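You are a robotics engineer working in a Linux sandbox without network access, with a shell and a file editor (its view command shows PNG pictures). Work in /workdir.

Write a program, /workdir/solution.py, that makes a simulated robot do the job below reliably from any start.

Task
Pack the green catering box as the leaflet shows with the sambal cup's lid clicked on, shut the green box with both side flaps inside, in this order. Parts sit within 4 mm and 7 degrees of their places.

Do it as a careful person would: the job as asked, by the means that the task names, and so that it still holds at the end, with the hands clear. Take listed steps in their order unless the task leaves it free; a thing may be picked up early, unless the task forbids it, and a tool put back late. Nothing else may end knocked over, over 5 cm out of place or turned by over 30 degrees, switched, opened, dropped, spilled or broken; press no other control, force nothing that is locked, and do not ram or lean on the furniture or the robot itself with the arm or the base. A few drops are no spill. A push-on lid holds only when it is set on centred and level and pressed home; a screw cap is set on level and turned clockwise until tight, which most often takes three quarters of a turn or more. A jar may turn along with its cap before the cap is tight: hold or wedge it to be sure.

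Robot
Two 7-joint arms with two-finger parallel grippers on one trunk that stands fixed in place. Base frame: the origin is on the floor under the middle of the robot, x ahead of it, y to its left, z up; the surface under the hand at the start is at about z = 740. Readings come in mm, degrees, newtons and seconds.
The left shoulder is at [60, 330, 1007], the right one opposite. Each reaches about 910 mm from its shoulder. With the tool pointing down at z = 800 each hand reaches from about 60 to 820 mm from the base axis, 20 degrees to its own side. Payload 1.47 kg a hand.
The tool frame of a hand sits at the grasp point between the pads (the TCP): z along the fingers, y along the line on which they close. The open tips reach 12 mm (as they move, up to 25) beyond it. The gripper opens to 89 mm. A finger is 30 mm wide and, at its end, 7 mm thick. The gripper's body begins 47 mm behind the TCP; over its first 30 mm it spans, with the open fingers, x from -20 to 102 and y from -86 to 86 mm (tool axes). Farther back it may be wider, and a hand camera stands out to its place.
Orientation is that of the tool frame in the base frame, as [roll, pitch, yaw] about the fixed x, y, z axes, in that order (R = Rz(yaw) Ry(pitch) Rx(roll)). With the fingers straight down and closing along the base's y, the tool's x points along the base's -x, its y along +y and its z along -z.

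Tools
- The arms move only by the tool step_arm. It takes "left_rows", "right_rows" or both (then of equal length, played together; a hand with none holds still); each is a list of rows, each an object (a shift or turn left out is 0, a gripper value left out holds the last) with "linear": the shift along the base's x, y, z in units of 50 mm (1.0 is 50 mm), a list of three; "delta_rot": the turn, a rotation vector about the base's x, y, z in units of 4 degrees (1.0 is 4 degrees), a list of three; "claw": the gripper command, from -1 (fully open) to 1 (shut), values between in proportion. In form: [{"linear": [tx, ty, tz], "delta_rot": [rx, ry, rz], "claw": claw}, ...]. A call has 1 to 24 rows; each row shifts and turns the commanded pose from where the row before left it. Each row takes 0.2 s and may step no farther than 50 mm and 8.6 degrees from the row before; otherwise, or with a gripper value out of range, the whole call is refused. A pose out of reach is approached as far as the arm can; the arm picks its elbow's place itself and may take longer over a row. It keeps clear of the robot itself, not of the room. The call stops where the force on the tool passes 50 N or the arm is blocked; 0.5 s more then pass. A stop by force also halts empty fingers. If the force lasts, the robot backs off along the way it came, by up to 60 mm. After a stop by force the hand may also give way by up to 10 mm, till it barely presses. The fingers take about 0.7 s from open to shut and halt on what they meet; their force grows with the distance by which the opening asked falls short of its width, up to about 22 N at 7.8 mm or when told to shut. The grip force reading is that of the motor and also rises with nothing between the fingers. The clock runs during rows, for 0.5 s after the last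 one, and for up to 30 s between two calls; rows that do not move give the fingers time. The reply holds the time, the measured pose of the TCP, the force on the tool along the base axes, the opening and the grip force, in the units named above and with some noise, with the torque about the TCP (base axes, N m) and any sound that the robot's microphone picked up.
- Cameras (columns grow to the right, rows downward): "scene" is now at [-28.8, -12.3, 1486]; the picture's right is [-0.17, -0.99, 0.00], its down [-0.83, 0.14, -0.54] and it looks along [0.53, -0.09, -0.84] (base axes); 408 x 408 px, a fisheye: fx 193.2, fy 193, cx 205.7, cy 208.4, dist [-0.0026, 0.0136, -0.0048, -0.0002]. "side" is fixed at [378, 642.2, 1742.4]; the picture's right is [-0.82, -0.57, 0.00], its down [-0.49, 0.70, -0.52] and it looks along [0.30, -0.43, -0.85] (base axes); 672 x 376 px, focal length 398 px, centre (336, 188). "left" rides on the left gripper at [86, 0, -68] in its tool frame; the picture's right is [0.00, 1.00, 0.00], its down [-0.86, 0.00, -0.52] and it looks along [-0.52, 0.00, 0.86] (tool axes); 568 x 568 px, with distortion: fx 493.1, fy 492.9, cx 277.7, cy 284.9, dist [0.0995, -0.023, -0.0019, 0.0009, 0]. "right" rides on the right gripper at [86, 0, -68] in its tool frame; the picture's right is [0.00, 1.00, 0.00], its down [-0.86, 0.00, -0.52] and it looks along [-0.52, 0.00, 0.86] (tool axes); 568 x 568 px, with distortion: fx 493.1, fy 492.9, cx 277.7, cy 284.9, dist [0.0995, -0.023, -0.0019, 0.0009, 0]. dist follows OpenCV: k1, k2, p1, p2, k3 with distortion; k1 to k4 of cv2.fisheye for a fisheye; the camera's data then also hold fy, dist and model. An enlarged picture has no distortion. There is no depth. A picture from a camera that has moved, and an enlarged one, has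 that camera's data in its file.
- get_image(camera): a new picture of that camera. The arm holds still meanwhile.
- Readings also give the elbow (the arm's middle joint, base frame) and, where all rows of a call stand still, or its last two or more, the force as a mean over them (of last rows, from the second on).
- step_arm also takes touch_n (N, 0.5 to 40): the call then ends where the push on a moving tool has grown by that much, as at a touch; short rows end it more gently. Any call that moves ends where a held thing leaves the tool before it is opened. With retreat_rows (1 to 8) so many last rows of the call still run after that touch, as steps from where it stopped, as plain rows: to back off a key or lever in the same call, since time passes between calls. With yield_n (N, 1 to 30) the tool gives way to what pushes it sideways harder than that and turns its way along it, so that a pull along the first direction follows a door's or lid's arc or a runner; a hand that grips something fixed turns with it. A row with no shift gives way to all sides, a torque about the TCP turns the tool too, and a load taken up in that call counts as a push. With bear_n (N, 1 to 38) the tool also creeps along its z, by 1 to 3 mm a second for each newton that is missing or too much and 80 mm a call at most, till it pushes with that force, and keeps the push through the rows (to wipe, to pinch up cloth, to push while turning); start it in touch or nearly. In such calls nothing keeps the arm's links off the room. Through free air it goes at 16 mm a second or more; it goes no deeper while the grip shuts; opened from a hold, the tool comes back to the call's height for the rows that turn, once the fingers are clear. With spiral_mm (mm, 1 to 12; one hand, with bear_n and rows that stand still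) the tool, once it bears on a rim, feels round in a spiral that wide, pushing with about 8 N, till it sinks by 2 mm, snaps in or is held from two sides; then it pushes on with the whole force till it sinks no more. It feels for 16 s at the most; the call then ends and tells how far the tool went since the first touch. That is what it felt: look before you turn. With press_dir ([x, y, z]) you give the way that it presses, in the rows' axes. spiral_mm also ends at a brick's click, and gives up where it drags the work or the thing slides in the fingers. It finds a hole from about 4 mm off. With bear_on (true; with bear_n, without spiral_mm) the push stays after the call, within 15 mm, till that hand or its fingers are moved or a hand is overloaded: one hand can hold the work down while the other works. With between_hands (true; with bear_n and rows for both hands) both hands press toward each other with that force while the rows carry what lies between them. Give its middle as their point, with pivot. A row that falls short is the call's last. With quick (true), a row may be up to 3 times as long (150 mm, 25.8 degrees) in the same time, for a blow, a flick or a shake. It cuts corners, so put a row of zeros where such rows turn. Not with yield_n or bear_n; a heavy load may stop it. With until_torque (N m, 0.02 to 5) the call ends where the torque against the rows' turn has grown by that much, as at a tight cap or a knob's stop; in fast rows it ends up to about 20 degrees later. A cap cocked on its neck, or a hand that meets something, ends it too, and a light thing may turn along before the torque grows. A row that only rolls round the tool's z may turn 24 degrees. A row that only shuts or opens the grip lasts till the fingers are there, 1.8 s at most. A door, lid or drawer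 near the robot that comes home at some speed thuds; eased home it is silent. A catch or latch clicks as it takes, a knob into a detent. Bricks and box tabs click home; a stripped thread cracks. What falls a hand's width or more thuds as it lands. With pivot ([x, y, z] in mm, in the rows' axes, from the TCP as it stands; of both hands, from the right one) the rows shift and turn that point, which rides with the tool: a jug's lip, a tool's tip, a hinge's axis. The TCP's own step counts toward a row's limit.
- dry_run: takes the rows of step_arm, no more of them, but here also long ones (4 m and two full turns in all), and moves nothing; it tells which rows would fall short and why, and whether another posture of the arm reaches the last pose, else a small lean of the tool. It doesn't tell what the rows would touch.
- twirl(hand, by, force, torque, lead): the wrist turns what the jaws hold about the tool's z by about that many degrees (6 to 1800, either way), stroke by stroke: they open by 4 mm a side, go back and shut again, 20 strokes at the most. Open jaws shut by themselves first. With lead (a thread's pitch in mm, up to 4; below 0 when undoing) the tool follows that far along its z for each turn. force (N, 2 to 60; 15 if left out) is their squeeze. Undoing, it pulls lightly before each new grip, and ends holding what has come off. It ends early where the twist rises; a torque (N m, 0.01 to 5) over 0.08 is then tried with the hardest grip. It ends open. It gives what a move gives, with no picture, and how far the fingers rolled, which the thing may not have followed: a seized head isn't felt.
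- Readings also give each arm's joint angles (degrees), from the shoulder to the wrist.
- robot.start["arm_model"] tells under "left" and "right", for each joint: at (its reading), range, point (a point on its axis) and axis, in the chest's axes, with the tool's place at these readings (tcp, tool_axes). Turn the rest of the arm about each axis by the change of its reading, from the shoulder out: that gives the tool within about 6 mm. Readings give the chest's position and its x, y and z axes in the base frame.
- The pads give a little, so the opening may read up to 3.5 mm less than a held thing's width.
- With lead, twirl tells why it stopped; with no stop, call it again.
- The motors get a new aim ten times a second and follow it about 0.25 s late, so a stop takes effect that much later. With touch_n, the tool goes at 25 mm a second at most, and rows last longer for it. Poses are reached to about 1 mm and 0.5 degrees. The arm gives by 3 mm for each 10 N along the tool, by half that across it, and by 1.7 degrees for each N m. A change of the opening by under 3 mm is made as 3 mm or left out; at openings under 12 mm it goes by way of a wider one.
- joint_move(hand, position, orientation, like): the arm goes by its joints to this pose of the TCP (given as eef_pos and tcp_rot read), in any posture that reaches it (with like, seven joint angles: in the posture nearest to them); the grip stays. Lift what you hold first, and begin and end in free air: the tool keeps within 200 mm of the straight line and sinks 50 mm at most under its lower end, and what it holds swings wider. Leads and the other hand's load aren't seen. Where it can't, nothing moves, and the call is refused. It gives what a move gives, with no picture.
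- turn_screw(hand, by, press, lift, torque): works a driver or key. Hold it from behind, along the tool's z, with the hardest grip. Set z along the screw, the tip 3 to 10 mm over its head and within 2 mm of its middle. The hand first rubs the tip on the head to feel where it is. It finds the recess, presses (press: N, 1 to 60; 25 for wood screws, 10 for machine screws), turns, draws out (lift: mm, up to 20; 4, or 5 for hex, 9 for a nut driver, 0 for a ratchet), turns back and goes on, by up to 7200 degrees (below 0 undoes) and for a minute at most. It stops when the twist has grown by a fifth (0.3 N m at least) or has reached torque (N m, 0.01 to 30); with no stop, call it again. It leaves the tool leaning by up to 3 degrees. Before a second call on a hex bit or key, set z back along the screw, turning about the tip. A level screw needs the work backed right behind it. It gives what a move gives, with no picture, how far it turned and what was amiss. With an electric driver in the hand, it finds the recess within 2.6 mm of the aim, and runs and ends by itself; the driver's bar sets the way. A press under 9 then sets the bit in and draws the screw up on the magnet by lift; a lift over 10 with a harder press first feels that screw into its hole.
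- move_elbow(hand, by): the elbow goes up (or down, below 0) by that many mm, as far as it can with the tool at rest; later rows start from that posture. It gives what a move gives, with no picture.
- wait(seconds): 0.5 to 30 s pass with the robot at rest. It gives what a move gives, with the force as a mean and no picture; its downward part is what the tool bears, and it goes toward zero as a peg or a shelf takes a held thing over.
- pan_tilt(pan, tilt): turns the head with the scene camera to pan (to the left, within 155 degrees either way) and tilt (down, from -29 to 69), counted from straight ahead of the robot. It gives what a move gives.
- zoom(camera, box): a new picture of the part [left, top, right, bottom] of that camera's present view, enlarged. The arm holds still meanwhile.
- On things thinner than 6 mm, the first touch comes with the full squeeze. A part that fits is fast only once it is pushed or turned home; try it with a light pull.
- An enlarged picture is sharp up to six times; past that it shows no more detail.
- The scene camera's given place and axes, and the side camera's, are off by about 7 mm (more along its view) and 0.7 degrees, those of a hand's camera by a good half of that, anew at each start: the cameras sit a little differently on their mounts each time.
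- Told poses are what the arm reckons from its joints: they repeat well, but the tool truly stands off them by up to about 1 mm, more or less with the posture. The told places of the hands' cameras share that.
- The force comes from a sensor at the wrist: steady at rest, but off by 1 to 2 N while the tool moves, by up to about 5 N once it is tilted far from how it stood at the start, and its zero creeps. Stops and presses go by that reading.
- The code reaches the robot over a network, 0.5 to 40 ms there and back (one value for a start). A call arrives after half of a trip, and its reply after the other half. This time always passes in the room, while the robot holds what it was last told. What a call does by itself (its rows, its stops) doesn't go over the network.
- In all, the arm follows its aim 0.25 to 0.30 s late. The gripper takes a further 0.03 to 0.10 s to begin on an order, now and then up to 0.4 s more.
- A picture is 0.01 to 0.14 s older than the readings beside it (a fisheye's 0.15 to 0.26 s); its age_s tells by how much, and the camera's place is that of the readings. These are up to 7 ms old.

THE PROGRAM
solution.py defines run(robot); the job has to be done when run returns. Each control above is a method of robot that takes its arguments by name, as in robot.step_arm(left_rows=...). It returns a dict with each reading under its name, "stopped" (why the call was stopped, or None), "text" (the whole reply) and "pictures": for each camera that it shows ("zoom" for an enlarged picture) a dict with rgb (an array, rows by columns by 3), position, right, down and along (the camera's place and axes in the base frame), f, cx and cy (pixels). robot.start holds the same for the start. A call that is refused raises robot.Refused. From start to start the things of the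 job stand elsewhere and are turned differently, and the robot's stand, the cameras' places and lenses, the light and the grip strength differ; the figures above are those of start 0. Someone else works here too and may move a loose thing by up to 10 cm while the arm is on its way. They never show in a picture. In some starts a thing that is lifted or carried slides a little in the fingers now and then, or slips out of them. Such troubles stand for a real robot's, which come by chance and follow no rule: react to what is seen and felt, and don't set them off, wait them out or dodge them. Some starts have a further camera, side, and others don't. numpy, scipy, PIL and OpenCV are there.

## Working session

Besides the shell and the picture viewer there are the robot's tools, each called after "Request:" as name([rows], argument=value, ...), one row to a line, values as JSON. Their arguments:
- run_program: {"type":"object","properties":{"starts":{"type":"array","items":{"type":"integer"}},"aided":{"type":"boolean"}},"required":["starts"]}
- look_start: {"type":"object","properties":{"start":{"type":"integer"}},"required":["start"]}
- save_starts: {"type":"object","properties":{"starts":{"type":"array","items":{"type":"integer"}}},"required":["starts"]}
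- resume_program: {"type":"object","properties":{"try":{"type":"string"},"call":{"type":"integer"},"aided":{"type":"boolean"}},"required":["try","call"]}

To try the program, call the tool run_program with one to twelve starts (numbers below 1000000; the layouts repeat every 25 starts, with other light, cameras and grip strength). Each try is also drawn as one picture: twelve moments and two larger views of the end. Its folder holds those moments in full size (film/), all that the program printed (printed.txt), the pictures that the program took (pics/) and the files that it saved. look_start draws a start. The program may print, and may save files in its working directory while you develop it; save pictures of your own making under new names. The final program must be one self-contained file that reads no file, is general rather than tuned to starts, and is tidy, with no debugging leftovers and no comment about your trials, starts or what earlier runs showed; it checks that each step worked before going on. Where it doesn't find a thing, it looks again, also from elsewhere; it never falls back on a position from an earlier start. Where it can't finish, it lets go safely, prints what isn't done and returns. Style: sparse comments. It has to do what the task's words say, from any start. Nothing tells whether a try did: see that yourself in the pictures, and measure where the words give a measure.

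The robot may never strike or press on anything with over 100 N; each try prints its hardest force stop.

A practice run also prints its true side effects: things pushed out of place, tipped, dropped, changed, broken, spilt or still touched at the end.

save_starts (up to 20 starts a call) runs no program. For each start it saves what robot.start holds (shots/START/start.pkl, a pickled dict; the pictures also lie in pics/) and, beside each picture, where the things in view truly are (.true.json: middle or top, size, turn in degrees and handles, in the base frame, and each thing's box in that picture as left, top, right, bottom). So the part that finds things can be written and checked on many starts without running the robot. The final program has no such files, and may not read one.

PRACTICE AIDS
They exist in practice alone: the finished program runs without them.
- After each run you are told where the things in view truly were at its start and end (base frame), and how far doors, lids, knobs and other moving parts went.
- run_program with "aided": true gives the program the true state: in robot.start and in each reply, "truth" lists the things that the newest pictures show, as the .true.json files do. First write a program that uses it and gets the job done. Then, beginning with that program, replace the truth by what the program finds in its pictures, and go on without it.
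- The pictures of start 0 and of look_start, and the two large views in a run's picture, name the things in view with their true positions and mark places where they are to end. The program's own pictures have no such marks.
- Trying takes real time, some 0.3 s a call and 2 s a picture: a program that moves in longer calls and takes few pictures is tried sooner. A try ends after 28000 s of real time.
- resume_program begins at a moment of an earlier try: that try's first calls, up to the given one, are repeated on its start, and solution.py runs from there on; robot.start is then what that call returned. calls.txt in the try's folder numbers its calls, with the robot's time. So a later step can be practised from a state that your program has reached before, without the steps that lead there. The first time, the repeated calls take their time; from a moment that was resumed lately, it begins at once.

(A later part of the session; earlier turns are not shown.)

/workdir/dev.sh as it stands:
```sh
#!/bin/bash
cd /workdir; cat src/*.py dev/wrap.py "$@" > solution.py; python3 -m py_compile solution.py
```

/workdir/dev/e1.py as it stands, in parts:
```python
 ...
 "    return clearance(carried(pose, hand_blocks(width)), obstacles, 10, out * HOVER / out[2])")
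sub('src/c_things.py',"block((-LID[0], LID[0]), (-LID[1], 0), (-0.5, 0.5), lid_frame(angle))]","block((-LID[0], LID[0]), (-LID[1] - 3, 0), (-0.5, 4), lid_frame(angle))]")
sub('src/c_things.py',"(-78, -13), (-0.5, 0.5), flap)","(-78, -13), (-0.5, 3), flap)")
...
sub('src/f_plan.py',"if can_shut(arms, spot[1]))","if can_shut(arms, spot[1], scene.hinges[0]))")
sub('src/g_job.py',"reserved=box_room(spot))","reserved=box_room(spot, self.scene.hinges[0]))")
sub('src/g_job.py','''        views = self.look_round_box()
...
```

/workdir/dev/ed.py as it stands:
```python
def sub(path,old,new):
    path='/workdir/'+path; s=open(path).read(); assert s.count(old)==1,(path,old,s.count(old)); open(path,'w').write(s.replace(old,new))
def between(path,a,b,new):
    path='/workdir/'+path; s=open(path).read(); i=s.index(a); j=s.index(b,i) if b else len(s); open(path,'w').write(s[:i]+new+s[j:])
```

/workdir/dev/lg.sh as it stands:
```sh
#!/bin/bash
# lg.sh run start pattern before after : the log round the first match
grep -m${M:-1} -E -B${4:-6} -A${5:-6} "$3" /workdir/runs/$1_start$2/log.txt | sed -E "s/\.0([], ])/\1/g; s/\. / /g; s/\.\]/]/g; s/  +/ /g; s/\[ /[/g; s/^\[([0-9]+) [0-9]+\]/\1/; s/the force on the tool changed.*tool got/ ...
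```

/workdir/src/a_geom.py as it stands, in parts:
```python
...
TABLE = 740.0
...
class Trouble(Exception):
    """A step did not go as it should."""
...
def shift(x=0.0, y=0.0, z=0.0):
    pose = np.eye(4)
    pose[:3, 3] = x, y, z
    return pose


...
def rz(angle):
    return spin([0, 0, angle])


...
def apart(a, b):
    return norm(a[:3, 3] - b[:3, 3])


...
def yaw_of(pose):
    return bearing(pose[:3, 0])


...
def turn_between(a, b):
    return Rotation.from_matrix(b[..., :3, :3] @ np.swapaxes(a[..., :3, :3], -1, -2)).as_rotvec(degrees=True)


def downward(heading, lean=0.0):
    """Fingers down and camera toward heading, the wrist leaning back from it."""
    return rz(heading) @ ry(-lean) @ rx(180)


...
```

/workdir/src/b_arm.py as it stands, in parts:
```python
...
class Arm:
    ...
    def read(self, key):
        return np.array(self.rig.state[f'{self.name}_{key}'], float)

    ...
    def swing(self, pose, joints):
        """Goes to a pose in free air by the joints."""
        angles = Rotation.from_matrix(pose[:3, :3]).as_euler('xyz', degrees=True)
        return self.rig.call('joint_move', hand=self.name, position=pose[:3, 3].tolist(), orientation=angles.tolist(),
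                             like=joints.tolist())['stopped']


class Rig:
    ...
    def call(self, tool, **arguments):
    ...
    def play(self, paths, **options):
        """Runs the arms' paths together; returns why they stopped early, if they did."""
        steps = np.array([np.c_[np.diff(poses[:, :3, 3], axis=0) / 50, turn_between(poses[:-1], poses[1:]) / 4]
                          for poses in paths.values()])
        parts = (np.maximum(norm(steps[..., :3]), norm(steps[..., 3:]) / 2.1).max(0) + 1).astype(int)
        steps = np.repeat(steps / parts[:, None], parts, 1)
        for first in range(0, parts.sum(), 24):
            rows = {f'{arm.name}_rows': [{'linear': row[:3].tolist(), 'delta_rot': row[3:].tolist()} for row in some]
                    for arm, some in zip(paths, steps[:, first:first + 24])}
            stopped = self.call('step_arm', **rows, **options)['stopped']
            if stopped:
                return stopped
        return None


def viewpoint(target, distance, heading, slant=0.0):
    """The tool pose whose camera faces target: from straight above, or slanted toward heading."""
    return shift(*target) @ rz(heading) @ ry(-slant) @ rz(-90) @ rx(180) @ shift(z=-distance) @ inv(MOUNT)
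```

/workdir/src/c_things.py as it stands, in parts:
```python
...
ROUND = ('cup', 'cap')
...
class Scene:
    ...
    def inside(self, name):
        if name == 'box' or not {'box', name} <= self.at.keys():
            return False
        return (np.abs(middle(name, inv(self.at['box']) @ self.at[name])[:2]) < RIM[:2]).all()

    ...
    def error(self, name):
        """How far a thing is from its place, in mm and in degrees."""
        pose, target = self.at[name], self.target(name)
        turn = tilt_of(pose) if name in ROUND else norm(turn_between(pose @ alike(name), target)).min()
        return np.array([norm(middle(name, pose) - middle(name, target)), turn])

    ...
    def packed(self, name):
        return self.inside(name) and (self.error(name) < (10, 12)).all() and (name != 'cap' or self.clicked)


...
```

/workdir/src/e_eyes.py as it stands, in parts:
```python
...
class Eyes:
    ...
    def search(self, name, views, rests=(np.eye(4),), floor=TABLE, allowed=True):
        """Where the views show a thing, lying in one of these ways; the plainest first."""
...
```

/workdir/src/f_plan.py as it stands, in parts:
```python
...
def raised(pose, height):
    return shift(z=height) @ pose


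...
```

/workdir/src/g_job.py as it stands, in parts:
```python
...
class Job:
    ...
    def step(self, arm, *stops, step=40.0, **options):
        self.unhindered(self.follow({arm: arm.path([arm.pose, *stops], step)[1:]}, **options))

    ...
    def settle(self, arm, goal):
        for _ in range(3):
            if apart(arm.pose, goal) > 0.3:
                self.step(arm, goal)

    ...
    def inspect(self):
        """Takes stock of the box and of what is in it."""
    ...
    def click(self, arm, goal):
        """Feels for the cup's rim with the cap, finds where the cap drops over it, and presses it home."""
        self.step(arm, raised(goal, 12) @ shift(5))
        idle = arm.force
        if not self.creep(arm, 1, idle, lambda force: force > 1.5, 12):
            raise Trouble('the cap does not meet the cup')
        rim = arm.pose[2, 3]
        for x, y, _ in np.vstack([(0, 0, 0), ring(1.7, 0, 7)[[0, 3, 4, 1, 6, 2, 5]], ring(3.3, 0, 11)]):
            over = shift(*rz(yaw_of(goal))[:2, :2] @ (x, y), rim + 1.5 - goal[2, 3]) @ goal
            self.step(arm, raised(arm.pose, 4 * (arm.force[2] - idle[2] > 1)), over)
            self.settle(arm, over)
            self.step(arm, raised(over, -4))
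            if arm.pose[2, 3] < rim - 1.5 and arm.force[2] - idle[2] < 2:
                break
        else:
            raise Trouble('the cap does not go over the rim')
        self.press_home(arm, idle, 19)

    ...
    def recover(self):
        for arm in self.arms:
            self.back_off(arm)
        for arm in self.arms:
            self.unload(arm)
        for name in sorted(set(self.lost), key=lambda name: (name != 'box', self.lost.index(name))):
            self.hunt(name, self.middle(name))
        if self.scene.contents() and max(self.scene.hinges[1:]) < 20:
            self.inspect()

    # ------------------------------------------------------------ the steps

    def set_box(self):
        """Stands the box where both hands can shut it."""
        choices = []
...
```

```bash
cd /workdir && M=1 W=170 dev/lg.sh 053 41 "^\[[0-9 ]+\] shut" 0 44 | grep -v "fit box \[.*,.*,.*\] 0.[0-5]"
```

```text
988 shut
988 look_round_box
1001 fit box [175, 176, 177, 178, 179, 180] 0.77 moved 0.6 err [0.6 -0.2 -0.5] -0.3 [108.9 -0.1 0.3]
1001 fit box [175, 176, 177, 178, 179, 180] 0.62 moved 0.5 err [0.6 -0.1 -0.5] -0.2 [112.4 2.3 3 ]
1001 raise_lid
1007 look_round_box
1021 tuck_in
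1022 grip 34 33.6 0.1
1023 NOWAY left [464.1 -20.7 1085.8] l[46,7,8,94,-33,79,94] r[-7,-18,1,103,13,96,85] [688 86.5 936.2] 2
1023 NOWAY left [464.1 -20.7 1085.8] l[46,7,8,94,-33,79,94] r[-7,-18,1,103,13,96,85] [688 86.5 936.2] 2
1023 unfork
1025 TROUBLE in tuck_in the left hand has no free way
1025 TROUBLE in shut the left hand has no free way
1025 inspect
1029 fit box [187, 188] 0.65 moved 3.2 err [-2.6 -0.4 -0.5] -0.2 [124.5 19.7 18.2]
1029 fit box [187] 0.84 moved 3.5 err [0.9 -0.2 -0.5] -0.4 [123.3 20.4 18.2]
1029 fit box [188] 0.87 moved 0.1 err [-2.6 -0.5 -0.5] -0.2 [127.6 17.9 18.2]
1029 fit liner [187, 188] 0.59 moved 0.3 err [-3.8 -1.3 -0 ] 0.1 
1029 fit drumstick [187, 188] 0.93 moved 0.2 err [-2.7 -0.8 -0 ] -1 
1029 fit rice [187, 188] 0.67 moved 0.2 err [-3 -0.6 1 ] -0.1 
1029 fit cap [187, 188] 0.87 moved 0 err [-3.2 -0 -0 ] 
1029 fit tofu [187, 188] 0.64 moved 1.4 err [-2.3 -1.3 0.5] -0.4 
1029 fit tempeh [187, 188] 0.71 moved 0.5 err [-2.7 -0.7 1 ] 0.3 
1029 fit cucumber [187, 188] 0.78 moved 0.3 err [-3 -1.5 0.5] -0.2 
1029 shut
1029 look_round_box
1043 raise_lid
1045 NOWAY right [429.9 -310.5 1166.8] l[-6,-18,0,103,13,96,85] r[-7,-18,1,103,13,96,85] [685.6 -47.6 880.3] 1
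1045 TROUBLE in raise_lid the right hand has no free way
1045 TROUBLE in shut the right hand has no free way
1045 shut
```

```bash
cd /workdir && M=1 W=190 dev/lg.sh 053 43 "does not go over" 26 40 | grep -v "search\|fit box \[[0-9]*\] "
```

```text
317 HOLLOW [6.4 6.9 4.4 0 ] 0
317 inspect
321 fit box [83, 84] 0.91 moved 0.1 err [-0.9 1.4 -0.5] -0.3 [104.6 0.3 1.1]
321 fit liner [83, 84] 0.64 moved 0.2 err [-0.4 1.5 -0 ] -0.4 
321 fit drumstick [83, 84] 0.91 moved 0.1 err [-0.8 1.5 -0 ] -0.4 
321 fit rice [83, 84] 0.73 moved 0.1 err [-1.1 2.1 1 ] -0.8 
321 fit cup [83, 84] 0.90 moved 0 err [-1 1.6 1 ] 
321 pack cap
321 take cap
323 fit cap [85] 1.00 moved 0.1 err [1.5 1.5 -0 ] 
326 fit cap [86] 0.96 moved 1.4 err [2.7 2.3 -0 ] 
332 fit cap [87] 0.91 moved 0.3 err [2.8 2 -0 ] 
333 grip 37 44.7 19.1
333 took right 120/0 cost 14 width 44.7 force 19.1
333 bring right
337 held 88 err [-3.3 4.9 0.2] tilt 1 44.7 19.3 J3 -1.6
337 fit cap [88] 0.90 moved 2.6 err [-1.6 3.1 1 ] 
337 fit cup [88] 0.93 moved 0.8 err [-3.1 2.5 1 ] 
339 held 89 err [-2.1 2.8 1 ] tilt 0 44.7 19.8 J3 -1.2
339 fit cap [89] 0.86 moved 0.2 err [-2.1 2.9 1.2] 
342 put right
342 click right
350 creep 1 True 7 [0 0.6 -5.8] [0.4 -0.6 2.1] 
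445 TROUBLE in click the cap does not go over the rim
445 TROUBLE in put the cap does not go over the rim
446 bring right
449 held 90 err [-1.4 2.6 3.3] tilt 4 44.3 19.3 J3 -0.8
449 fit cap [90] 0.95 moved 2.6 err [-1.6 2.8 0.7] 
453 put right
455 held 91 err [-2.1 3.1 1 ] tilt 0 44.3 19.1 J3 -0.2
455 BEFORE cap[280.6 104.5 -26.5] tilt 0 box [434, 2, 769] -90 line[1 -2 -0.5]0 lid -10.4 hand r 120/4
458 held 92 err [-2.1 4 2 ] tilt 0 61.9 0 J3 -0.2
458 AFTER cap[280.6 103.5 -27.5] tilt 0 box [434, 2, 769] -90 line[1 -2 -0.5]0 lid -10.4 hand r 120/4
459 inspect
464 fit box [93, 94] 0.91 moved 1.5 err [-0.1 1.3 -0.5] -0.2 [105.8 0.2 1.1]
464 fit liner [93, 94] 0.68 moved 0.3 err [-0.6 1.7 -0 ] -0.5 
464 fit drumstick [93, 94] 0.92 moved 0.1 err [-1 1.5 -0 ] -0.3 
464 fit rice [93, 94] 0.72 moved 0.1 err [-1.3 2 1 ] -0.8 
464 fit cup [93, 94] 0.87 moved 9.6 err [-0.7 1.5 1 ] 
464 pack cap
464 take cap
466 fit cap [95] 1.00 moved 0.9 err [-1.2 1.8 -0 ] 
469 fit cap [96] 0.95 moved 1.3 err [-2 2.9 -0 ] 
475 fit cap [97] 0.92 moved 0.3 err [-2 3.2 -0 ] 
476 grip 37 44.3 19.4
476 took right 120/0 cost 14 width 44.3 force 19.4
476 bring right
480 held 98 err [-3.2 4.6 0.8] tilt 0 44.3 19.5 J3 0.7
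480 fit cap [98] 0.91 moved 2.2 err [-1.9 2.8 1.1] 
480 fit cup [98] 0.91 moved 0.5 err [-2.7 2.7 1 ] 
482 held 99 err [-1.4 3.5 0.1] tilt 0 44.3 19.7 J3 1.0
482 fit cap [99] 0.90 moved 0.1 err [-1.5 3.6 0.2] 
485 put right
485 click right
493 creep 1 True 7 [0.5 0.6 -5.8] [-0.6 -1 2.4] 
515 TEXT step_arm heard: snap
515 creep 1.5 True 7 [0.1 0.4 -4.2] [-1.3 0 11.6] snap
```

```bash
cd /workdir && M=1 W=190 dev/lg.sh 053 41 "does not go over" 22 34 | grep -v "search\|fit box \[[0-9]*\] "
```

```text
193 fit drumstick [56, 57] 0.92 moved 1.5 err [-2.7 -0.2 -0 ] -0.3 
193 fit rice [56, 57] 0.72 moved 1.1 err [-2.9 -0.6 1 ] 0.1 
193 fit cup [56, 57] 0.91 moved 4.9 err [-2.4 -0.8 1 ] 
193 ALL line[-0.7 -1.2 -0.5]0 drum[-1.1 -1.7 -0.5]1 rice[-0.5 -0.7 -1.5]-1 cup[-3.1 -4.2 -1.5]
193 RESULT cup[-3.1 -4.2 -1.5] believed [3 0] l[-6,-18,0,103,13,96,86] r[44,-6,0,136,-38,29,66]
193 pack cap
193 take cap
195 fit cap [58] 1.00 moved 0.9 err [-0.5 2.2 0 ] 
199 fit cap [59] 0.96 moved 1.5 err [1 1.6 0 ] 
205 fit cap [60] 0.88 moved 0.6 err [1.2 1 -0 ] 
206 grip 37 44.8 22.5
206 took right 120/0 cost 15 width 44.8 force 22.5
206 bring right
210 held 61 err [-2.8 -1.4 -0.8] tilt 0 44.8 22.5 J3 1.1
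210 fit cap [61] 0.90 moved 2 err [-2.7 0.6 -0.4] 
210 fit cup [61] 0.84 moved 0.7 err [-3.3 0.8 1 ] 
212 held 62 err [-2.9 0.4 0.2] tilt 0 44.8 22 J3 1.2
212 fit cap [62] 0.90 moved 0.4 err [-2.9 0.6 0.5] 
215 put right
215 click right
224 creep 1 True 8 [0.2 0.2 -5.8] [-0.4 -0.6 3.8] 
319 TROUBLE in click the cap does not go over the rim
319 TROUBLE in put the cap does not go over the rim
320 bring right
323 held 63 err [-1.9 -0.3 0.5] tilt 4 44.8 22.2 J3 -2.1
323 fit cap [63] 0.93 moved 0.6 err [-1.8 -0.4 0.5] 
327 put right
329 held 64 err [-2.1 -0.2 0.5] tilt 0 44.8 22 J3 -3.0
329 BEFORE cap[197.4 147.9 -27.5] tilt 0 box [498, 0, 769] -105 line[0.3 -1 -0.5]0 lid -10.4 hand r 120/4
332 held 65 err [-2 -0.1 0.3] tilt 0 61.9 0 J3 -3.0
332 AFTER cap[197.4 147.9 -27.5] tilt 0 box [498, 0, 769] -105 line[0.3 -1 -0.5]0 lid -10.4 hand r 120/4
333 inspect
339 fit box [66, 67] 0.69 moved 1.3 err [-3.1 -0.4 -0.5] 0.3 [104.2 -1 0.8]
339 fit liner [66, 67] 0.66 moved 0.2 err [-3.6 -1.5 -0 ] -0.3 
339 fit drumstick [66, 67] 0.92 moved 0.1 err [-3.3 -1.4 -0 ] -0.4 
339 fit rice [66, 67] 0.72 moved 0.1 err [-3.7 -0.7 1 ] 0.1 
339 fit cup [66, 67] 0.22 moved 4.5 err [-7.3 6.5 1 ] 
339 pack cap
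339 take cap
341 fit cap [68] 1.00 moved 4.1 err [-1.8 -1.9 -0 ] 
345 fit cap [69] 0.95 moved 1.7 err [-2.4 -0.4 -0 ] 
351 fit cap [70] 0.87 moved 0.4 err [-2.4 0 -0 ] 
352 grip 37 44.5 21.9
352 took right 120/0 cost 15 width 44.5 force 21.9
352 bring right
356 held 71 err [-2.1 -0.6 -5.6] tilt 2 44.5 21.6 J3 0.5
356 fit cap [71] 0.52 moved 0.8 err [-1.7 -1.5 -5.2] 
356 fit cup [71] 0.14 moved 2.9 err [-8.5 9.4 1 ] 
356 TROUBLE in bring the cup is not where it was
```

```bash
cd /workdir && awk '$1>=342 && $1<=400' runs/053_start43/trace.txt | sed -E 's/\[[-0-9]+, [-0-9]+, [-0-9, ]+\] //; s/put\/click step_ //; s/  +/ /g' | cut -c1-80; echo; awk '$1>=215 && $1<=250' runs/053_start41/trace.txt | sed -E 's/\[[-0-9]+, [-0-9]+, [-0-9, ]+\] //; s/put\/click step_ //; s/  +/ /g' | cut -c1-80
```

```text
342 pack/bring step_ 1 0.8s r [412. 4.4 811.1] w44.7 g19.8 F[-0.4 0.1 0. ]
343 1 0.8s r [416.6 7.3 803.8] w44.7 g19.4 F[-0.3 -0.2 -0.2]
344 1 0.8s r [416.6 6.9 802.7] w44.7 g19.5 F[-0.3 -0.1 -0.1]
345 1 0.7s r [417.3 7.3 802.1] w44.7 g20.0 F[-0.1 0.1 0.1]
346 1 0.8s r [416.1 7.7 800.9] w44.7 g19.7 F[0. 0.1 0.1]
347 1 0.8s r [417.1 7.1 799.9] w44.7 g19.3 F[ 0.1 0.2 -0.3]
348 1 0.9s r [415.9 8. 798.9] w44.7 g19.8 F[ 0.2 0.4 -0.3]
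349 1 0.8s r [417.4 6.4 798.4] w44.7 g20.0 F[-0.4 -0.1 0.8]
350 1 0.7s r [416.6 7.9 798. ] w44.7 g19.7 F[ 0.1 -0.8 1.9]
351 3 1.2s r [412.3 4.9 798.4] w44.7 g19.5 F[-0.1 -0.2 -0.1]
352 1 0.8s r [411.5 4.2 799.2] w44.7 g19.7 F[-0.3 0.1 -0.2]
353 1 0.8s r [412.3 5.1 800.1] w44.7 g19.9 F[-0.2 0.1 -0.4]
354 1 0.8s r [412.2 5.1 799.4] w44.7 g19.5 F[-0.3 0.1 -0.3]
355 1 0.7s r [412.8 5.4 797.3] w44.7 g20.3 F[-0.6 -0.7 3.4]
356 3 1.2s r [413. 5.5 798.1] w44.7 g19.6 F[-0.3 0. 0.1]
357 1 0.8s r [413.8 5.4 798.7] w44.7 g19.7 F[-0.2 0.1 -0.2]
358 1 0.8s r [413.6 5.8 800.1] w44.7 g19.6 F[-0.3 -0.1 -0.1]
359 1 0.8s r [413.8 5.7 799. ] w44.7 g20.0 F[-0.2 0.2 -0.1]
360 1 0.7s r [413.9 6.2 797.2] w44.7 g19.7 F[-0.6 -0.3 2.7]
361 3 1.2s r [409.9 4.2 798. ] w44.7 g19.6 F[-0.3 -0.1 -0.1]
362 1 0.8s r [411.2 4.1 799.2] w44.7 g20.1 F[-0.7 0.1 -0.1]
363 1 0.8s r [410.4 5.6 800.1] w44.7 g19.6 F[-0.2 -0.3 -0.1]
364 1 0.8s r [410. 4.4 799. ] w44.7 g20.2 F[-0.3 0. -0.2]
365 1 0.8s r [411.9 5. 797.5] w44.7 g19.4 F[-0.7 -0.8 2.8]
366 3 1.1s r [409.7 3.2 797.3] w44.7 g19.6 F[-0.2 0. -0.1]
367 1 0.8s r [412.2 4. 799.3] w44.7 g19.9 F[-0.3 -0.1 -0.2]
368 1 0.8s r [410.4 3. 800. ] w44.7 g19.9 F[-0.4 -0.2 -0.1]
369 1 0.8s r [412.2 3.7 799.1] w44.7 g20.0 F[-0.4 0. 0.1]
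370 1 0.8s r [411. 3.5 797.2] w44.7 g19.6 F[0. 0.4 1.9]
371 3 1.1s r [412.2 6.4 797.8] w44.7 g19.4 F[-0.2 0. 0. ]
372 1 0.8s r [412.3 6.3 799.9] w44.7 g19.9 F[-0.2 -0.2 0.1]
373 1 0.8s r [412.8 6.3 798.9] w44.7 g19.5 F[-0.5 0.2 -0.4]
374 1 0.8s r [412.6 6.3 800.1] w44.7 g19.1 F[-0.5 0.3 -0.2]
375 1 0.8s r [413.5 7.5 797.7] w44.7 g19.6 F[ 0. -0.1 2.9]
376 3 1.2s r [413. 4.3 797.5] w44.7 g19.9 F[-0.2 -0.1 0.1]
377 1 0.7s r [413.8 3.7 799.5] w44.7 g19.5 F[-0.1 -0.1 -0.2]
378 1 0.8s r [413.6 3.5 799.5] w44.7 g20.4 F[-0.2 -0.2 -0.2]
379 1 0.8s r [413.9 4.8 799.3] w44.7 g19.6 F[-0.3 0. -0.2]
380 1 0.8s r [413.8 4.8 797.5] w44.7 g19.5 F[-0.6 0.7 2.2]
381 3 1.1s r [410.6 5.3 798. ] w44.7 g19.8 F[-0.2 -0.2 -0.2]
382 1 0.8s r [411.8 6.3 799. ] w44.7 g19.9 F[-0.6 -0.7 -0.3]
383 1 0.8s r [411.1 6. 800.2] w44.7 g19.8 F[-0.4 -0.1 -0.5]
384 1 0.8s r [410.9 6.5 799.1] w44.7 g19.6 F[-0.2 -0.1 -0.1]
385 1 0.8s r [411.7 6.5 797.8] w44.7 g19.9 F[-0.3 0.3 2.9]
386 3 1.2s r [412.2 2.8 797.7] w44.7 g19.6 F[ 0. -0.2 0.4]
387 1 0.8s r [412.2 3.4 798.9] w44.7 g19.3 F[-0.9 0.1 0.1]
388 1 0.7s r [413.1 3.1 799.8] w44.7 g19.8 F[-0.4 -0.2 -0.2]
389 1 1.0s r [413.3 2.9 798.4] w44.7 g19.3 F[-0.7 -0.3 -0.2]
390 1 0.7s r [412.7 3.6 797.8] w44.7 g19.4 F[0. 0. 2.]
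391 3 1.2s r [414.5 6.3 798.1] w44.7 g19.7 F[-0.5 -0.4 0. ]
392 1 0.8s r [415.3 6.1 799.1] w44.7 g20.1 F[-0.1 -0.2 -0.2]
393 1 0.8s r [414.4 6.4 800. ] w44.7 g19.7 F[-0.2 -0.2 -0.2]
394 1 0.8s r [415.6 7. 798.9] w44.7 g20.0 F[-0.4 -0.3 0. ]
395 1 0.8s r [415.8 6.8 797.6] w44.7 g19.2 F[-0.7 -1.5 3.3]
396 3 1.2s r [413.6 7.5 798. ] w44.7 g19.8 F[0. 0.4 1.4]
397 1 0.8s r [413.7 7.7 799.1] w44.7 g19.3 F[-0.6 -0.1 -0.1]
398 1 0.8s r [413.4 8.1 800.1] w44.7 g20.2 F[-0.6 -0.2 0. ]
399 1 0.8s r [413.4 7.9 798.9] w44.7 g19.7 F[-0.3 -0.4 -0.2]
400 1 0.7s r [415.1 7.9 797.7] w44.7 g19.2 F[-0.8 -0.8 2.7]

215 pack/bring step_ 1 0.9s r [470.7 10.5 812.7] w44.8 g22.3 F[-0.3 -0.4 -0.1]
216 1 0.8s r [476.2 13.1 804.6] w44.8 g21.9 F[-0.1 -0.3 0.3]
217 1 0.8s r [475.8 12.9 803.3] w44.8 g22.0 F[-0.3 -0.4 0.3]
218 1 0.8s r [475.9 13. 802.1] w44.8 g21.9 F[-0.2 -0.3 0.2]
219 1 0.8s r [476. 14.1 801. ] w44.8 g22.4 F[-0.2 -0.5 0.3]
220 1 0.8s r [477.2 12.7 800.2] w44.8 g22.7 F[-0.3 -0.5 0.4]
221 1 0.8s r [476. 13.2 799.3] w44.8 g22.3 F[-0.1 -0.4 0. ]
222 1 0.8s r [476. 13. 799.3] w44.8 g22.5 F[-0.1 -0.5 0.1]
223 1 0.8s r [476.2 13.2 799. ] w44.8 g21.8 F[-0.1 -0.2 1.7]
224 1 0.8s r [476.4 13.3 798.8] w44.8 g22.3 F[-0.5 -0.9 4.1]
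225 3 1.2s r [470. 10.7 798.8] w44.8 g22.2 F[-0.1 -0.5 1.1]
226 1 0.8s r [470.1 11.4 799.3] w44.8 g22.1 F[-0.1 -0.5 0.2]
227 1 0.8s r [471.4 11.6 799.8] w44.8 g22.2 F[ 0. -0.6 -0.2]
228 1 0.9s r [470.9 11.5 801.3] w44.8 g22.2 F[-0.3 -0.4 0.1]
229 1 0.8s r [471.4 11.8 798.8] w44.8 g21.9 F[-0.7 -0.2 4.7]
230 3 1.2s r [471.5 11.6 798.9] w44.8 g21.4 F[-0.5 -0.6 2.8]
231 1 0.8s r [472.1 11.5 798.9] w44.8 g22.3 F[-0.3 -0.3 0.9]
232 1 0.8s r [473.3 12.3 800.1] w44.8 g22.3 F[-0.2 -0.3 0. ]
233 1 0.8s r [471.7 10.9 800.8] w44.8 g22.3 F[ 0. -0.4 0. ]
234 1 0.8s r [473.3 12.7 798.7] w44.8 g22.4 F[-0.9 -1.6 4.3]
235 3 1.2s r [468.7 11.7 799. ] w44.8 g22.6 F[ 0.5 -0.5 1.5]
236 1 0.8s r [468.5 11.6 799.2] w44.8 g21.8 F[-0.1 -0.3 0.6]
237 1 0.8s r [469.2 11.5 799.8] w44.8 g22.4 F[-0.1 -0.4 0.1]
238 1 0.8s r [469.5 11.6 800.1] w44.8 g22.1 F[-0.2 -0.5 0. ]
239 1 0.8s r [469.4 11.8 798.9] w44.8 g22.2 F[ 0.2 -0.7 3.1]
240 3 1.2s r [469.1 10.1 798.2] w44.8 g22.3 F[-0.4 -0.5 0.7]
241 1 0.8s r [468.6 10.3 800.5] w44.8 g22.5 F[-0.3 -0.5 -0.1]
242 1 1.0s r [469.9 10.1 800.2] w44.8 g22.0 F[ 0. -0.6 0.1]
243 1 0.8s r [469.1 10.3 800.3] w44.8 g22.0 F[-0.1 -0.6 0. ]
244 1 0.9s r [470. 10.9 797.4] w44.8 g22.6 F[-0.8 -1.3 3.4]
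245 3 1.2s r [471.5 12.8 799. ] w44.8 g22.2 F[-0.1 -0.5 0.3]
246 1 0.8s r [471.3 12.4 800. ] w44.8 g22.1 F[-0.1 -0.6 0.1]
247 1 0.8s r [471.3 12.7 801.1] w44.8 g21.6 F[-0.1 -0.6 0.2]
248 1 0.8s r [471.4 13.1 799.7] w44.8 g22.2 F[ 0. -0.7 0.2]
249 1 0.9s r [471.8 13.8 798.2] w44.8 g22.1 F[-0.2 -0.7 2.9]
250 3 1.2s r [471.6 9.5 798.3] w44.8 g22.2 F[-0.2 -0.5 0.2]
```

```bash
cd /workdir && for f in runs/04[0-9]_*/log.txt runs/053*/log.txt; do python3 - $f <<'EOF'
import sys,re
L=open(sys.argv[1]).read().split('\n'); out=[]
for i,l in enumerate(L):
    if re.search(r'\] click',l):
        n=lambda s:int(s[1:].split()[0])
        a=next((k for k in L[i:i+4] if 'creep 1 ' in k),None); b=next((k for k in L[i:i+8] if 'creep 1.5' in k or 'TROUBLE' in k),None)
        took=[k for k in L[:i] if 'took' in k][-1].split('took')[1].split('cost')[0]
        if a and b:
            m=re.search(r'creep 1.5 \w+ (\d+)',b)
            out.append(took+(f"{n(b)-int(m[1])-n(a)}" if m else 'FAIL'))
if out: print(sys.argv[1][5:-8],*out,end=' | ')
EOF
done; echo
cat > dev/x8.py <<'EOF'
def run(robot):
    job=Job(robot); arm=job.rig.right; rig=job.rig
    job.swing(arm.other,arm.other.rest) if False else None
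    pose=shift(412,4,900)@downward(30)
    job.swing(arm.other,viewpoint([690,280,TABLE],500,0,3)); job.swing(arm,viewpoint([690,-280,TABLE],500,0,3)); job.swing(arm.other,arm.other.rest); job.swing(arm,pose)
    def series(tag,steps):
        P=[arm.pose[:3,3]]
        for s in steps:
            rig.call('step_arm',right_rows=[{'linear':[v/50 for v in r]} for r in s]); P.append(arm.pose[:3,3])
        C=np.cumsum([np.zeros(3)]+[np.sum(s,0) for s in steps],0); E=np.array(P)-P[0]-C
        print(tag); print(E.T.round(1))
    series('still',[[(0,0,0)]]*8)
    series('down1',[[(0,0,-1)]]*14)
    series('down1+still',[[(0,0,-1),(0,0,0),(0,0,0)]]*10)
    series('x+-1',[[(1,0,0)],[(-1,0,0)]]*7)
    series('tiny',[[(0.1,0,0)]]*12)
    series('z+-4',[[(0,0,4)],[(0,0,-4)]]*7)
    series('slow4',[[(0,0,1)]*4,[(0,0,-1)]*4]*7)
EOF
./dev.sh dev/x8.py
```

```text
040_start11  right 30/20 28 | 040_start12  right 120/0 25 | 040_start13  right 300/26 20 | 040_start15  right 120/0 15 | 040_start16  right 180/0 25 | 040_start20  right 180/0 12 | 042_start21  right 30/20 5 | 042_start22  right 180/0 15 | 044_start22  right 180/0 33 | 044_start24  right 150/0 45 | 044_start3  right 120/0 13 | 044_start7  right 150/0 14 | 044_start9  right 180/0 15 | 048_start116  right 150/-12 65 | 048_start29  right 180/0 5 | 048_start35  right 180/0 10 | 048_start38  right 180/26 15 | 048_start39  right 150/0 15 | 048_start42  right 120/0 FAIL  right 120/0 20 | 053_start38  right 180/26 14 | 053_start41  right 120/0 FAIL  right 120/0 40 | 053_start42  right 120/0 15 | 053_start43  right 120/0 FAIL  right 120/0 15 | 053_start52  left 330/0 5 | 053_start54  right 120/0 15 | 053_start55  right 150/0 10 | 053_start64  right 150/0 13 | 
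```

Request:
run_program(starts=[43], aided=true)

```text
start 43: the program ran to its end; ended at 91 s after 90 calls; force stops 0; side effects: none; picture: runs/054_start43/film.png
truly, at the start (base frame, mm): green catering box middle [492.0, -158.0, 769.0], turned -38.0 degrees; divided liner middle [755.0, -47.0, 753.0], turned 169.0 degrees; paper rice parcel middle [652.0, 316.0, 764.0], turned -79.0 degrees; baby cucumber middle [830.0, -215.0, 756.0], turned -18.0 degrees; fried drumstick middle [673.0, 208.0, 760.0], turned -71.0 degrees; sambal cup middle [583.0, -383.0, 755.0], turned 115.0 degrees; fried tofu middle [821.0, -280.0, 758.0], turned -103.0 degrees; fried tempeh middle [813.0, -342.0, 760.0], turned -94.0 degrees; sambal cup lid middle [455.0, -324.0, 745.0], turned -120.0 degrees; lid side flap middle [448.0, -15.0, 856.0], turned to -0.0 degrees (shut 101.0, open 0.0); box lid middle [546.0, -90.0, 865.0], turned to -8.1 degrees (shut 97.0, open 0.0); lid side flap middle [640.0, -168.0, 856.0], turned to -0.0 degrees (shut 101.0, open 0.0); shallow steel dish middle [664.0, 252.0, 746.0], turned -79.0 degrees
truly, at the end (base frame, mm): green catering box middle [492.0, -158.0, 769.0], turned -38.0 degrees; divided liner middle [755.0, -47.0, 753.0], turned 169.0 degrees; paper rice parcel middle [652.0, 316.0, 764.0], turned -79.0 degrees; baby cucumber middle [830.0, -215.0, 756.0], turned -18.0 degrees; fried drumstick middle [673.0, 208.0, 760.0], turned -71.0 degrees; sambal cup middle [583.0, -383.0, 755.0], turned 115.0 degrees; fried tofu middle [821.0, -280.0, 758.0], turned -103.0 degrees; fried tempeh middle [813.0, -342.0, 760.0], turned -94.0 degrees; sambal cup lid middle [455.0, -324.0, 745.0], turned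 -120.0 degrees; lid side flap middle [448.0, -15.0, 856.0], turned to -0.0 degrees (shut 101.0, open 0.0); box lid middle [546.0, -90.0, 865.0], turned to -8.1 degrees (shut 97.0, open 0.0); lid side flap middle [640.0, -168.0, 856.0], turned to -0.0 degrees (shut 101.0, open 0.0); shallow steel dish middle [664.0, 252.0, 746.0], turned -79.0 degrees
truly, parts that move: lid side flap turns from 101 (shut) to 0 (open) degrees: -0 at the start, -0 to -0 on the way, -0 at the end; box lid turns from 97 (shut) to 0 (open) degrees: -8.1 at the start, -8.1 to -8.1 on the way, -8.1 at the end; lid side flap turns from 101 (shut) to 0 (open) degrees: -0 at the start, -0 to -0 on the way, -0 at the end
still
[[ 0.   1.   1.   0.9  0.9  1.   0.9  1.   1. ]
 [ 0.  -0.2 -0.2 -0.2 -0.2 -0.2 -0.2 -0.2 -0.2]
 [ 0.   0.7  0.7  0.7  0.7  0.7  0.7  0.7  0.7]]
down1
[[ 0.  -0.1  0.2  0.   0.5  0.1  0.1 -0.1  0.2  0.  -0.1  0.1  0.2  0.4  0. ]
 [ 0.  -0.3  0.7 -0.3  0.9 -0.2  0.1 -0.3  0.7 -0.3 -0.1 -0.3  0.6  0.7  0.1]
 [ 0.  -0.1  0.  -0.1 -0.1  0.   0.   0.1 -0.3 -0.2  0.1 -0.3 -0.5 -0.2 -0.1]]
down1+still
[[ 0.   0.1  0.   0.2  0.1  0.2  0.2  0.2  0.2  0.1  0.3]
 [ 0.   0.1  0.   0.  -0.1  0.   0.1  0.2  0.3 -0.1  0. ]
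 [ 0.  -0.2  0.  -0.1 -0.2 -0.1  0.2  0.4  0.3 -0.1  0.1]]
x+-1
[[ 0.   0.  -0.2  0.  -0.3  0.  -0.2  0.4 -0.2  0.  -0.1  0.1 -0.1 -0.2  0.1]
 [ 0.  -0.4  0.2 -0.5  0.  -0.4  0.   0.6 -0.1 -0.4  0.  -0.6  0.1 -0.6 -0.1]
 [ 0.   0.1 -0.1  0.2  0.1  0.1  0.   0.2  0.   0.4  0.   0.2 -0.1  0.2  0.1]]
tiny
[[ 0.   0.1 -0.  -0.1 -0.2 -0.3 -0.4 -0.5 -0.6  0.1 -0.1 -0.2  0.3]
 [ 0.  -0.1 -0.1 -0.1 -0.1 -0.1 -0.1 -0.1 -0.1 -0.6 -0.5 -0.6  0.7]
 [ 0.   0.1  0.   0.   0.1  0.1  0.1  0.1  0.1  0.1  0.   0.1  0.2]]
z+-4
[[ 0.  -0.4 -0.3 -0.3 -0.8 -0.7 -0.8 -0.8 -0.5 -0.7 -0.5 -0.8 -0.8 -0.8 -0.7]
 [ 0.  -0.3 -0.4 -0.4 -1.  -0.6 -0.6 -0.5 -0.3 -0.3 -0.2 -0.2 -0.3 -0.2 -0.3]
 [ 0.  -0.4  0.1  0.5 -0.4  0.  -0.2  0.   0.3 -0.8 -0.1 -0.6  0.2 -0.6  0.4]]
slow4
[[ 0.   0.3  0.2  0.2  0.1  0.2  0.3  0.3  0.1  0.2  0.1  0.1  1.   0.9  0.3]
 [ 0.   0.2  0.1  0.3  0.2  0.3 -0.1  0.1  0.3  0.2  0.4  0.2 -0.1 -0.2  0.1]
 [ 0.  -0.9 -0.3 -1.1 -0.5 -0.6 -0.9 -0.1 -0.7 -0.1 -0.5  0.  -0.8 -0.3 -0.9]]
```

```bash
cd /workdir
for f in runs/04[0-9]_*/log.txt runs/053*/log.txt; do grep -A1 "\] click" $f | grep "creep 1 " | sed -E 's/.*creep 1 True [0-9]+ \[ *([-0-9.]+) +([-0-9.]+) +([-0-9.]+) *\].*/\3/' | tr '\n' ' '; done; echo; for f in runs/04[0-9]_*/log.txt runs/053*/log.txt; do grep -A3 "\] click" $f | grep "creep 1.5 " | sed -E 's/.*creep 1.5 (\w+) [0-9]+ \[ *([-0-9.]+) +([-0-9.]+) +([-0-9.]+) *\] \[.* ([-0-9.]+) *\] *(.*)/\4:\5\6/' | tr '\n' ' '; done; echo; awk '$1>=485 && $1<=522' runs/053_start43/trace.txt | sed -E 's/\[[-0-9]+, [-0-9]+, [-0-9, ]+\] //; s/put\/click step_ //; s/  +/ /g' | cut -c1-80 | tail -n 30
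```

```text
-8. -6. -8.5 -6. -4.9 -5.7 -7.4 -4.7 -4.8 -5.5 -6.1 -4.9 -5.2 -4.6 -5.1 -4.7 -7.5 -4.4 -5.9 -6.6 -6.7 -5.8 -5.6 -5.9 -5.8 -5.8 -5.9 -5.7 -6. -5.8 
-4.:10.5snap -3.6:11.7snap -4.8:12.6snap -3.4:9.7snap -5.2:10.1snap -5.:12.7snap -3.6:9.6snap -4.6:10.1snap -5.:8.6snap -5.1:9.6snap -4.6:9.8snap -4.7:9.2snap -4.1:9.9snap -3.9:10.9snap -3.4:8.7snap -4.5:9.4snap -5.:10.snap -4.3:10.5snap -5.2:11.5snap -4.9:10.7snap -5.5:10.1snap -4.5:10.1snap -4.2:11.6snap -3.9:10.7snap -4.9:11.snap -3.4:11.8snap -5.2:11.snap 
491 1 0.8s r [411.3 0.8 799.2] w44.3 g19.9 F[-0.4 -0.5 -0.1]
492 1 0.7s r [411.3 0.9 798.5] w44.3 g19.5 F[-0.7 -0.4 0.7]
493 1 0.8s r [411.9 1.8 798.6] w44.3 g19.8 F[-0.9 -1.2 2.6]
494 3 1.2s r [404.6 -2.4 798.2] w44.3 g19.4 F[-0.7 -0.6 0. ]
495 1 0.8s r [406.9 -0.7 800.9] w44.3 g19.6 F[-0.6 -0.2 -0.2]
496 1 0.8s r [405.1 -1.8 799.3] w44.3 g19.4 F[-0.4 -0.4 -0.1]
497 1 0.8s r [406.7 -1.2 800.8] w44.3 g19.9 F[-0.6 -0.8 0. ]
498 1 0.7s r [405.2 -1.6 797.3] w44.3 g19.8 F[-0.8 -0.4 2.5]
499 3 1.2s r [407.3 -0.8 799.1] w44.3 g19.2 F[-0.6 0.1 0. ]
500 1 0.8s r [407.1 -1.4 799.9] w44.3 g19.4 F[-0.6 -0.4 -0.1]
501 1 0.8s r [406.7 0.3 800. ] w44.3 g19.7 F[-0.5 -0.8 -0.3]
502 1 0.7s r [407.4 -1.2 800. ] w44.3 g19.8 F[-0.5 -0.4 0. ]
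503 1 0.8s r [407.8 -0.5 797.5] w44.3 g19.9 F[-0.6 -0.3 3. ]
504 3 1.2s r [403.5 -1.9 798.5] w44.3 g19.4 F[-0.7 -0.7 0. ]
505 1 0.8s r [403.7 -1.6 800. ] w44.3 g19.4 F[-0.5 -0.7 -0.3]
506 1 0.8s r [403.6 -1.5 801. ] w44.3 g19.4 F[-0.7 -0.8 -0.2]
507 1 0.8s r [405.5 -0.9 799.9] w44.3 g19.6 F[-0.7 -0.4 -0.2]
508 1 0.7s r [403.3 -2.6 795.4] w44.3 g20.0 F[-0.8 -0.6 -0.3]
509 1 0.8s r [403.2 -2.7 794.3] w44.3 g19.4 F[-0.5 -0.1 0. ]
510 1 0.9s r [403.5 -2.5 793.5] w44.3 g19.4 F[-0.8 -0.8 1.7]
511 1 0.8s r [403.7 -2.2 793.2] w44.3 g18.8 F[-1.1 -1.2 3.5]
512 1 0.8s r [403.3 -2.1 792.7] w44.3 g19.3 F[-0.6 -1.2 4.7]
513 1 0.8s r [403.5 -1.9 792.6] w44.3 g19.5 F[-0.2 -0.6 7. ]
514 1 0.8s r [403.6 -1.9 792.3] w44.3 g19.8 F[-2.1 -1.5 10.9]
515 1 0.7s r [403.4 -2.2 791.2] w44.3 g19.7 F[-1.6 -0.2 11.8]
516 1 0.8s r [403.2 -2.5 791.3] w44.3 g19.8 F[0.3 0.7 6. ]
517 1 0.8s r [403.1 -3.2 791.4] w44.3 g19.7 F[-0.5 0.5 3.1]
518 1 0.8s r [401.9 -3.2 791.6] w44.3 g19.6 F[-0.6 -0.3 0.6]
520 pack/put step_ 1 1.0s r [402. -3.5 791.5] w48.7 g0.1 F[-0.7 -0.7 -0.1]
521 pack/put wait 0 1.0s
```

```bash
cd /workdir && python3 - <<'EOF'
exec(open('dev/ed.py').read())
sub('src/b_arm.py','''        """Runs the arms' paths together; returns why they stopped early, if they did."""
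        steps = np.array([np.c_[np.diff(poses[:, :3, 3], axis=0) / 50, turn_between(poses[:-1], poses[1:]) / 4]
                          for poses in paths.values()])
''','''        """Runs the arms' paths together and lets them come to rest; returns why they stopped early, if they did."""
        steps = np.array([np.r_[np.c_[np.diff(poses[:, :3, 3], axis=0) / 50, turn_between(poses[:-1], poses[1:]) / 4], np.zeros((2, 6))]
                          for poses in paths.values()])
''')
sub('src/g_job.py','''        for _ in range(3):
            if apart(arm.pose, goal) > 0.3:
''','''        for _ in range(3):
            if apart(arm.pose, goal) > 0.45:
''')
between('src/g_job.py','''            over = shift(*rz(yaw_of(goal))[:2, :2] @ (x, y), rim + 1.5''','''            if arm.pose[2, 3] < rim - 1.5''','''            over = shift(*rz(yaw_of(goal))[:2, :2] @ (x, y), rim + 3 - goal[2, 3]) @ goal
            self.step(arm, raised(arm.pose, 4.5))  # quite clear of the rim, or the cup is dragged along
            self.settle(arm, over)
            self.step(arm, raised(over, -5.5))
''')
sub('src/c_things.py','''        return self.inside(name) and (self.error(name) < (10, 12)).all() and (name != 'cap' or self.clicked)
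''','''        if name == 'cup' and self.clicked:
            return True
        return self.inside(name) and (self.error(name) < (16 if name in ROUND else 10, 12)).all() and (name != 'cap' or self.clicked)
''')
sub('src/g_job.py','''            self.inspect()

    # ------------------------------------------------------------ the steps
''','''            self.inspect()
        if self.lost:
            raise Trouble(f'the {self.lost[0]} is not where it was')

    # ------------------------------------------------------------ the steps
''')
EOF
grep -n "def adjust" -A45 src/d_sight.py; grep -n "def box_form" -A16 src/d_sight.py
```

```text
208:def adjust(terms, start, spread, reaches):
209-    """Finds the values for which outlines lie on the pictures' edges.
210-
211-    Each term is (view, tone, covering blocks, model), where model(values) gives the camera's pose and the parts.
212-    Returns the values, how well the outlines agree with the edges (0 to 1), and the most that a view shows of one."""
213-    values, pull = np.array(start, float), np.diag(1 / np.square(spread))
214-    for reach in reaches:
215-        found, shown = [], 0.0
216-        for view, tone, cover, model in terms:
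217-            camera, parts = model(values)
218-            if not parts:
219-                continue
220-            a, b, share, normals = view.outline(parts, 5, camera, common=tone == 'cup')
221-
222-            def spots(form):
223-                points = np.vstack(form)
224-                return points[a] + share * (points[b] - points[a])
225-
226-            pixels = view.project(spots(parts), camera)
227-            seen = view.framed(pixels) & ~hidden(cover, spots(parts), camera[:3, 3])
228-            if seen.any():
229-                shown = max(shown, seen.mean())
230-                a, b, share, normals, pixels = a[seen], b[seen], share[seen], normals[seen], pixels[seen]
231-                varied = [model(values + 0.02 * step) for step in np.eye(len(values))]
232-                slope = np.array([((view.project(spots(p), c) - pixels) * normals).sum(1) / 0.02 for c, p in varied])
233-                found.append((slope.T, *view.edges(tone, pixels, normals, reach)))
234-        if not found:
235-            return values, 0.0, 0.0
236-        slope, profiles, places = (np.vstack(part) for part in zip(*found))
237-        step = best_guess(slope, profiles, pull, reach) if reach > 5 else np.zeros(len(values))
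238-        width = max(3, 0.4 * reach)
239-        best = (profiles * np.exp(-0.7 * ((places - (slope @ step)[:, None]) / width) ** 2)).argmax(1)
240-        miss, sure = places[np.arange(len(best)), best], profiles[np.arange(len(best)), best]
241-        for scale in np.geomspace(width, width / 3, 5):
242-            weight = 2.7 * sure / (1 + ((miss - slope @ step) / scale) ** 2) ** 2 / width ** 2
243-            step = np.linalg.solve((slope.T * weight) @ slope + pull, slope.T @ (weight * miss) - pull @ (values - start))
244-        values += step
245-    agreement = np.minimum(sure / 0.5, 1) * np.exp(-((miss - slope @ step) / 2.5) ** 2)
246-    return values, agreement.sum() / max(len(miss), 25), shown
247-
248-
249-def nudged(pose, values):
250-    """A pose shifted along and turned about its own axes."""
251-    return pose @ shift(*values[:3]) @ spin(values[3:6])
68:def box_form(angle, *folds):
69-    parts = [np.vstack([corners((-RIM[0], RIM[0]), (-RIM[1], RIM[1]), RIM[2:]),
70-                        corners((-FOOT[0], FOOT[0]), (-FOOT[1], FOOT[1]), (0,))]),
71-             apply(lid_frame(angle), corners((-LID[0], LID[0]), (-LID[1], 0), (0,)))]
72-    for side, fold in zip((-1, 1), folds):
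73-        flap = apply(flap_frame(side, angle, fold), [(side * u, -s, 0) for u, s in FLAP])
74-        parts += [flap[[0, 1, 4, 5]], flap[1:5]]
75-    return parts
76-
77-
78-def wall_form(eye):
79-    """The faces of the liner's dividers, and the inner ones of its sides, that are turned to the eye."""
80-    faces = []
81-    for a, b, top in WALLS:
82-        normal = unit(np.subtract(b, a))[::-1] * (-1, 1)
83-        ahead = (eye[:2] - a) @ normal
84-        if (abs(ahead) if (a, b) in DIVIDERS else ahead) > 0.15 * eye[2]:
```

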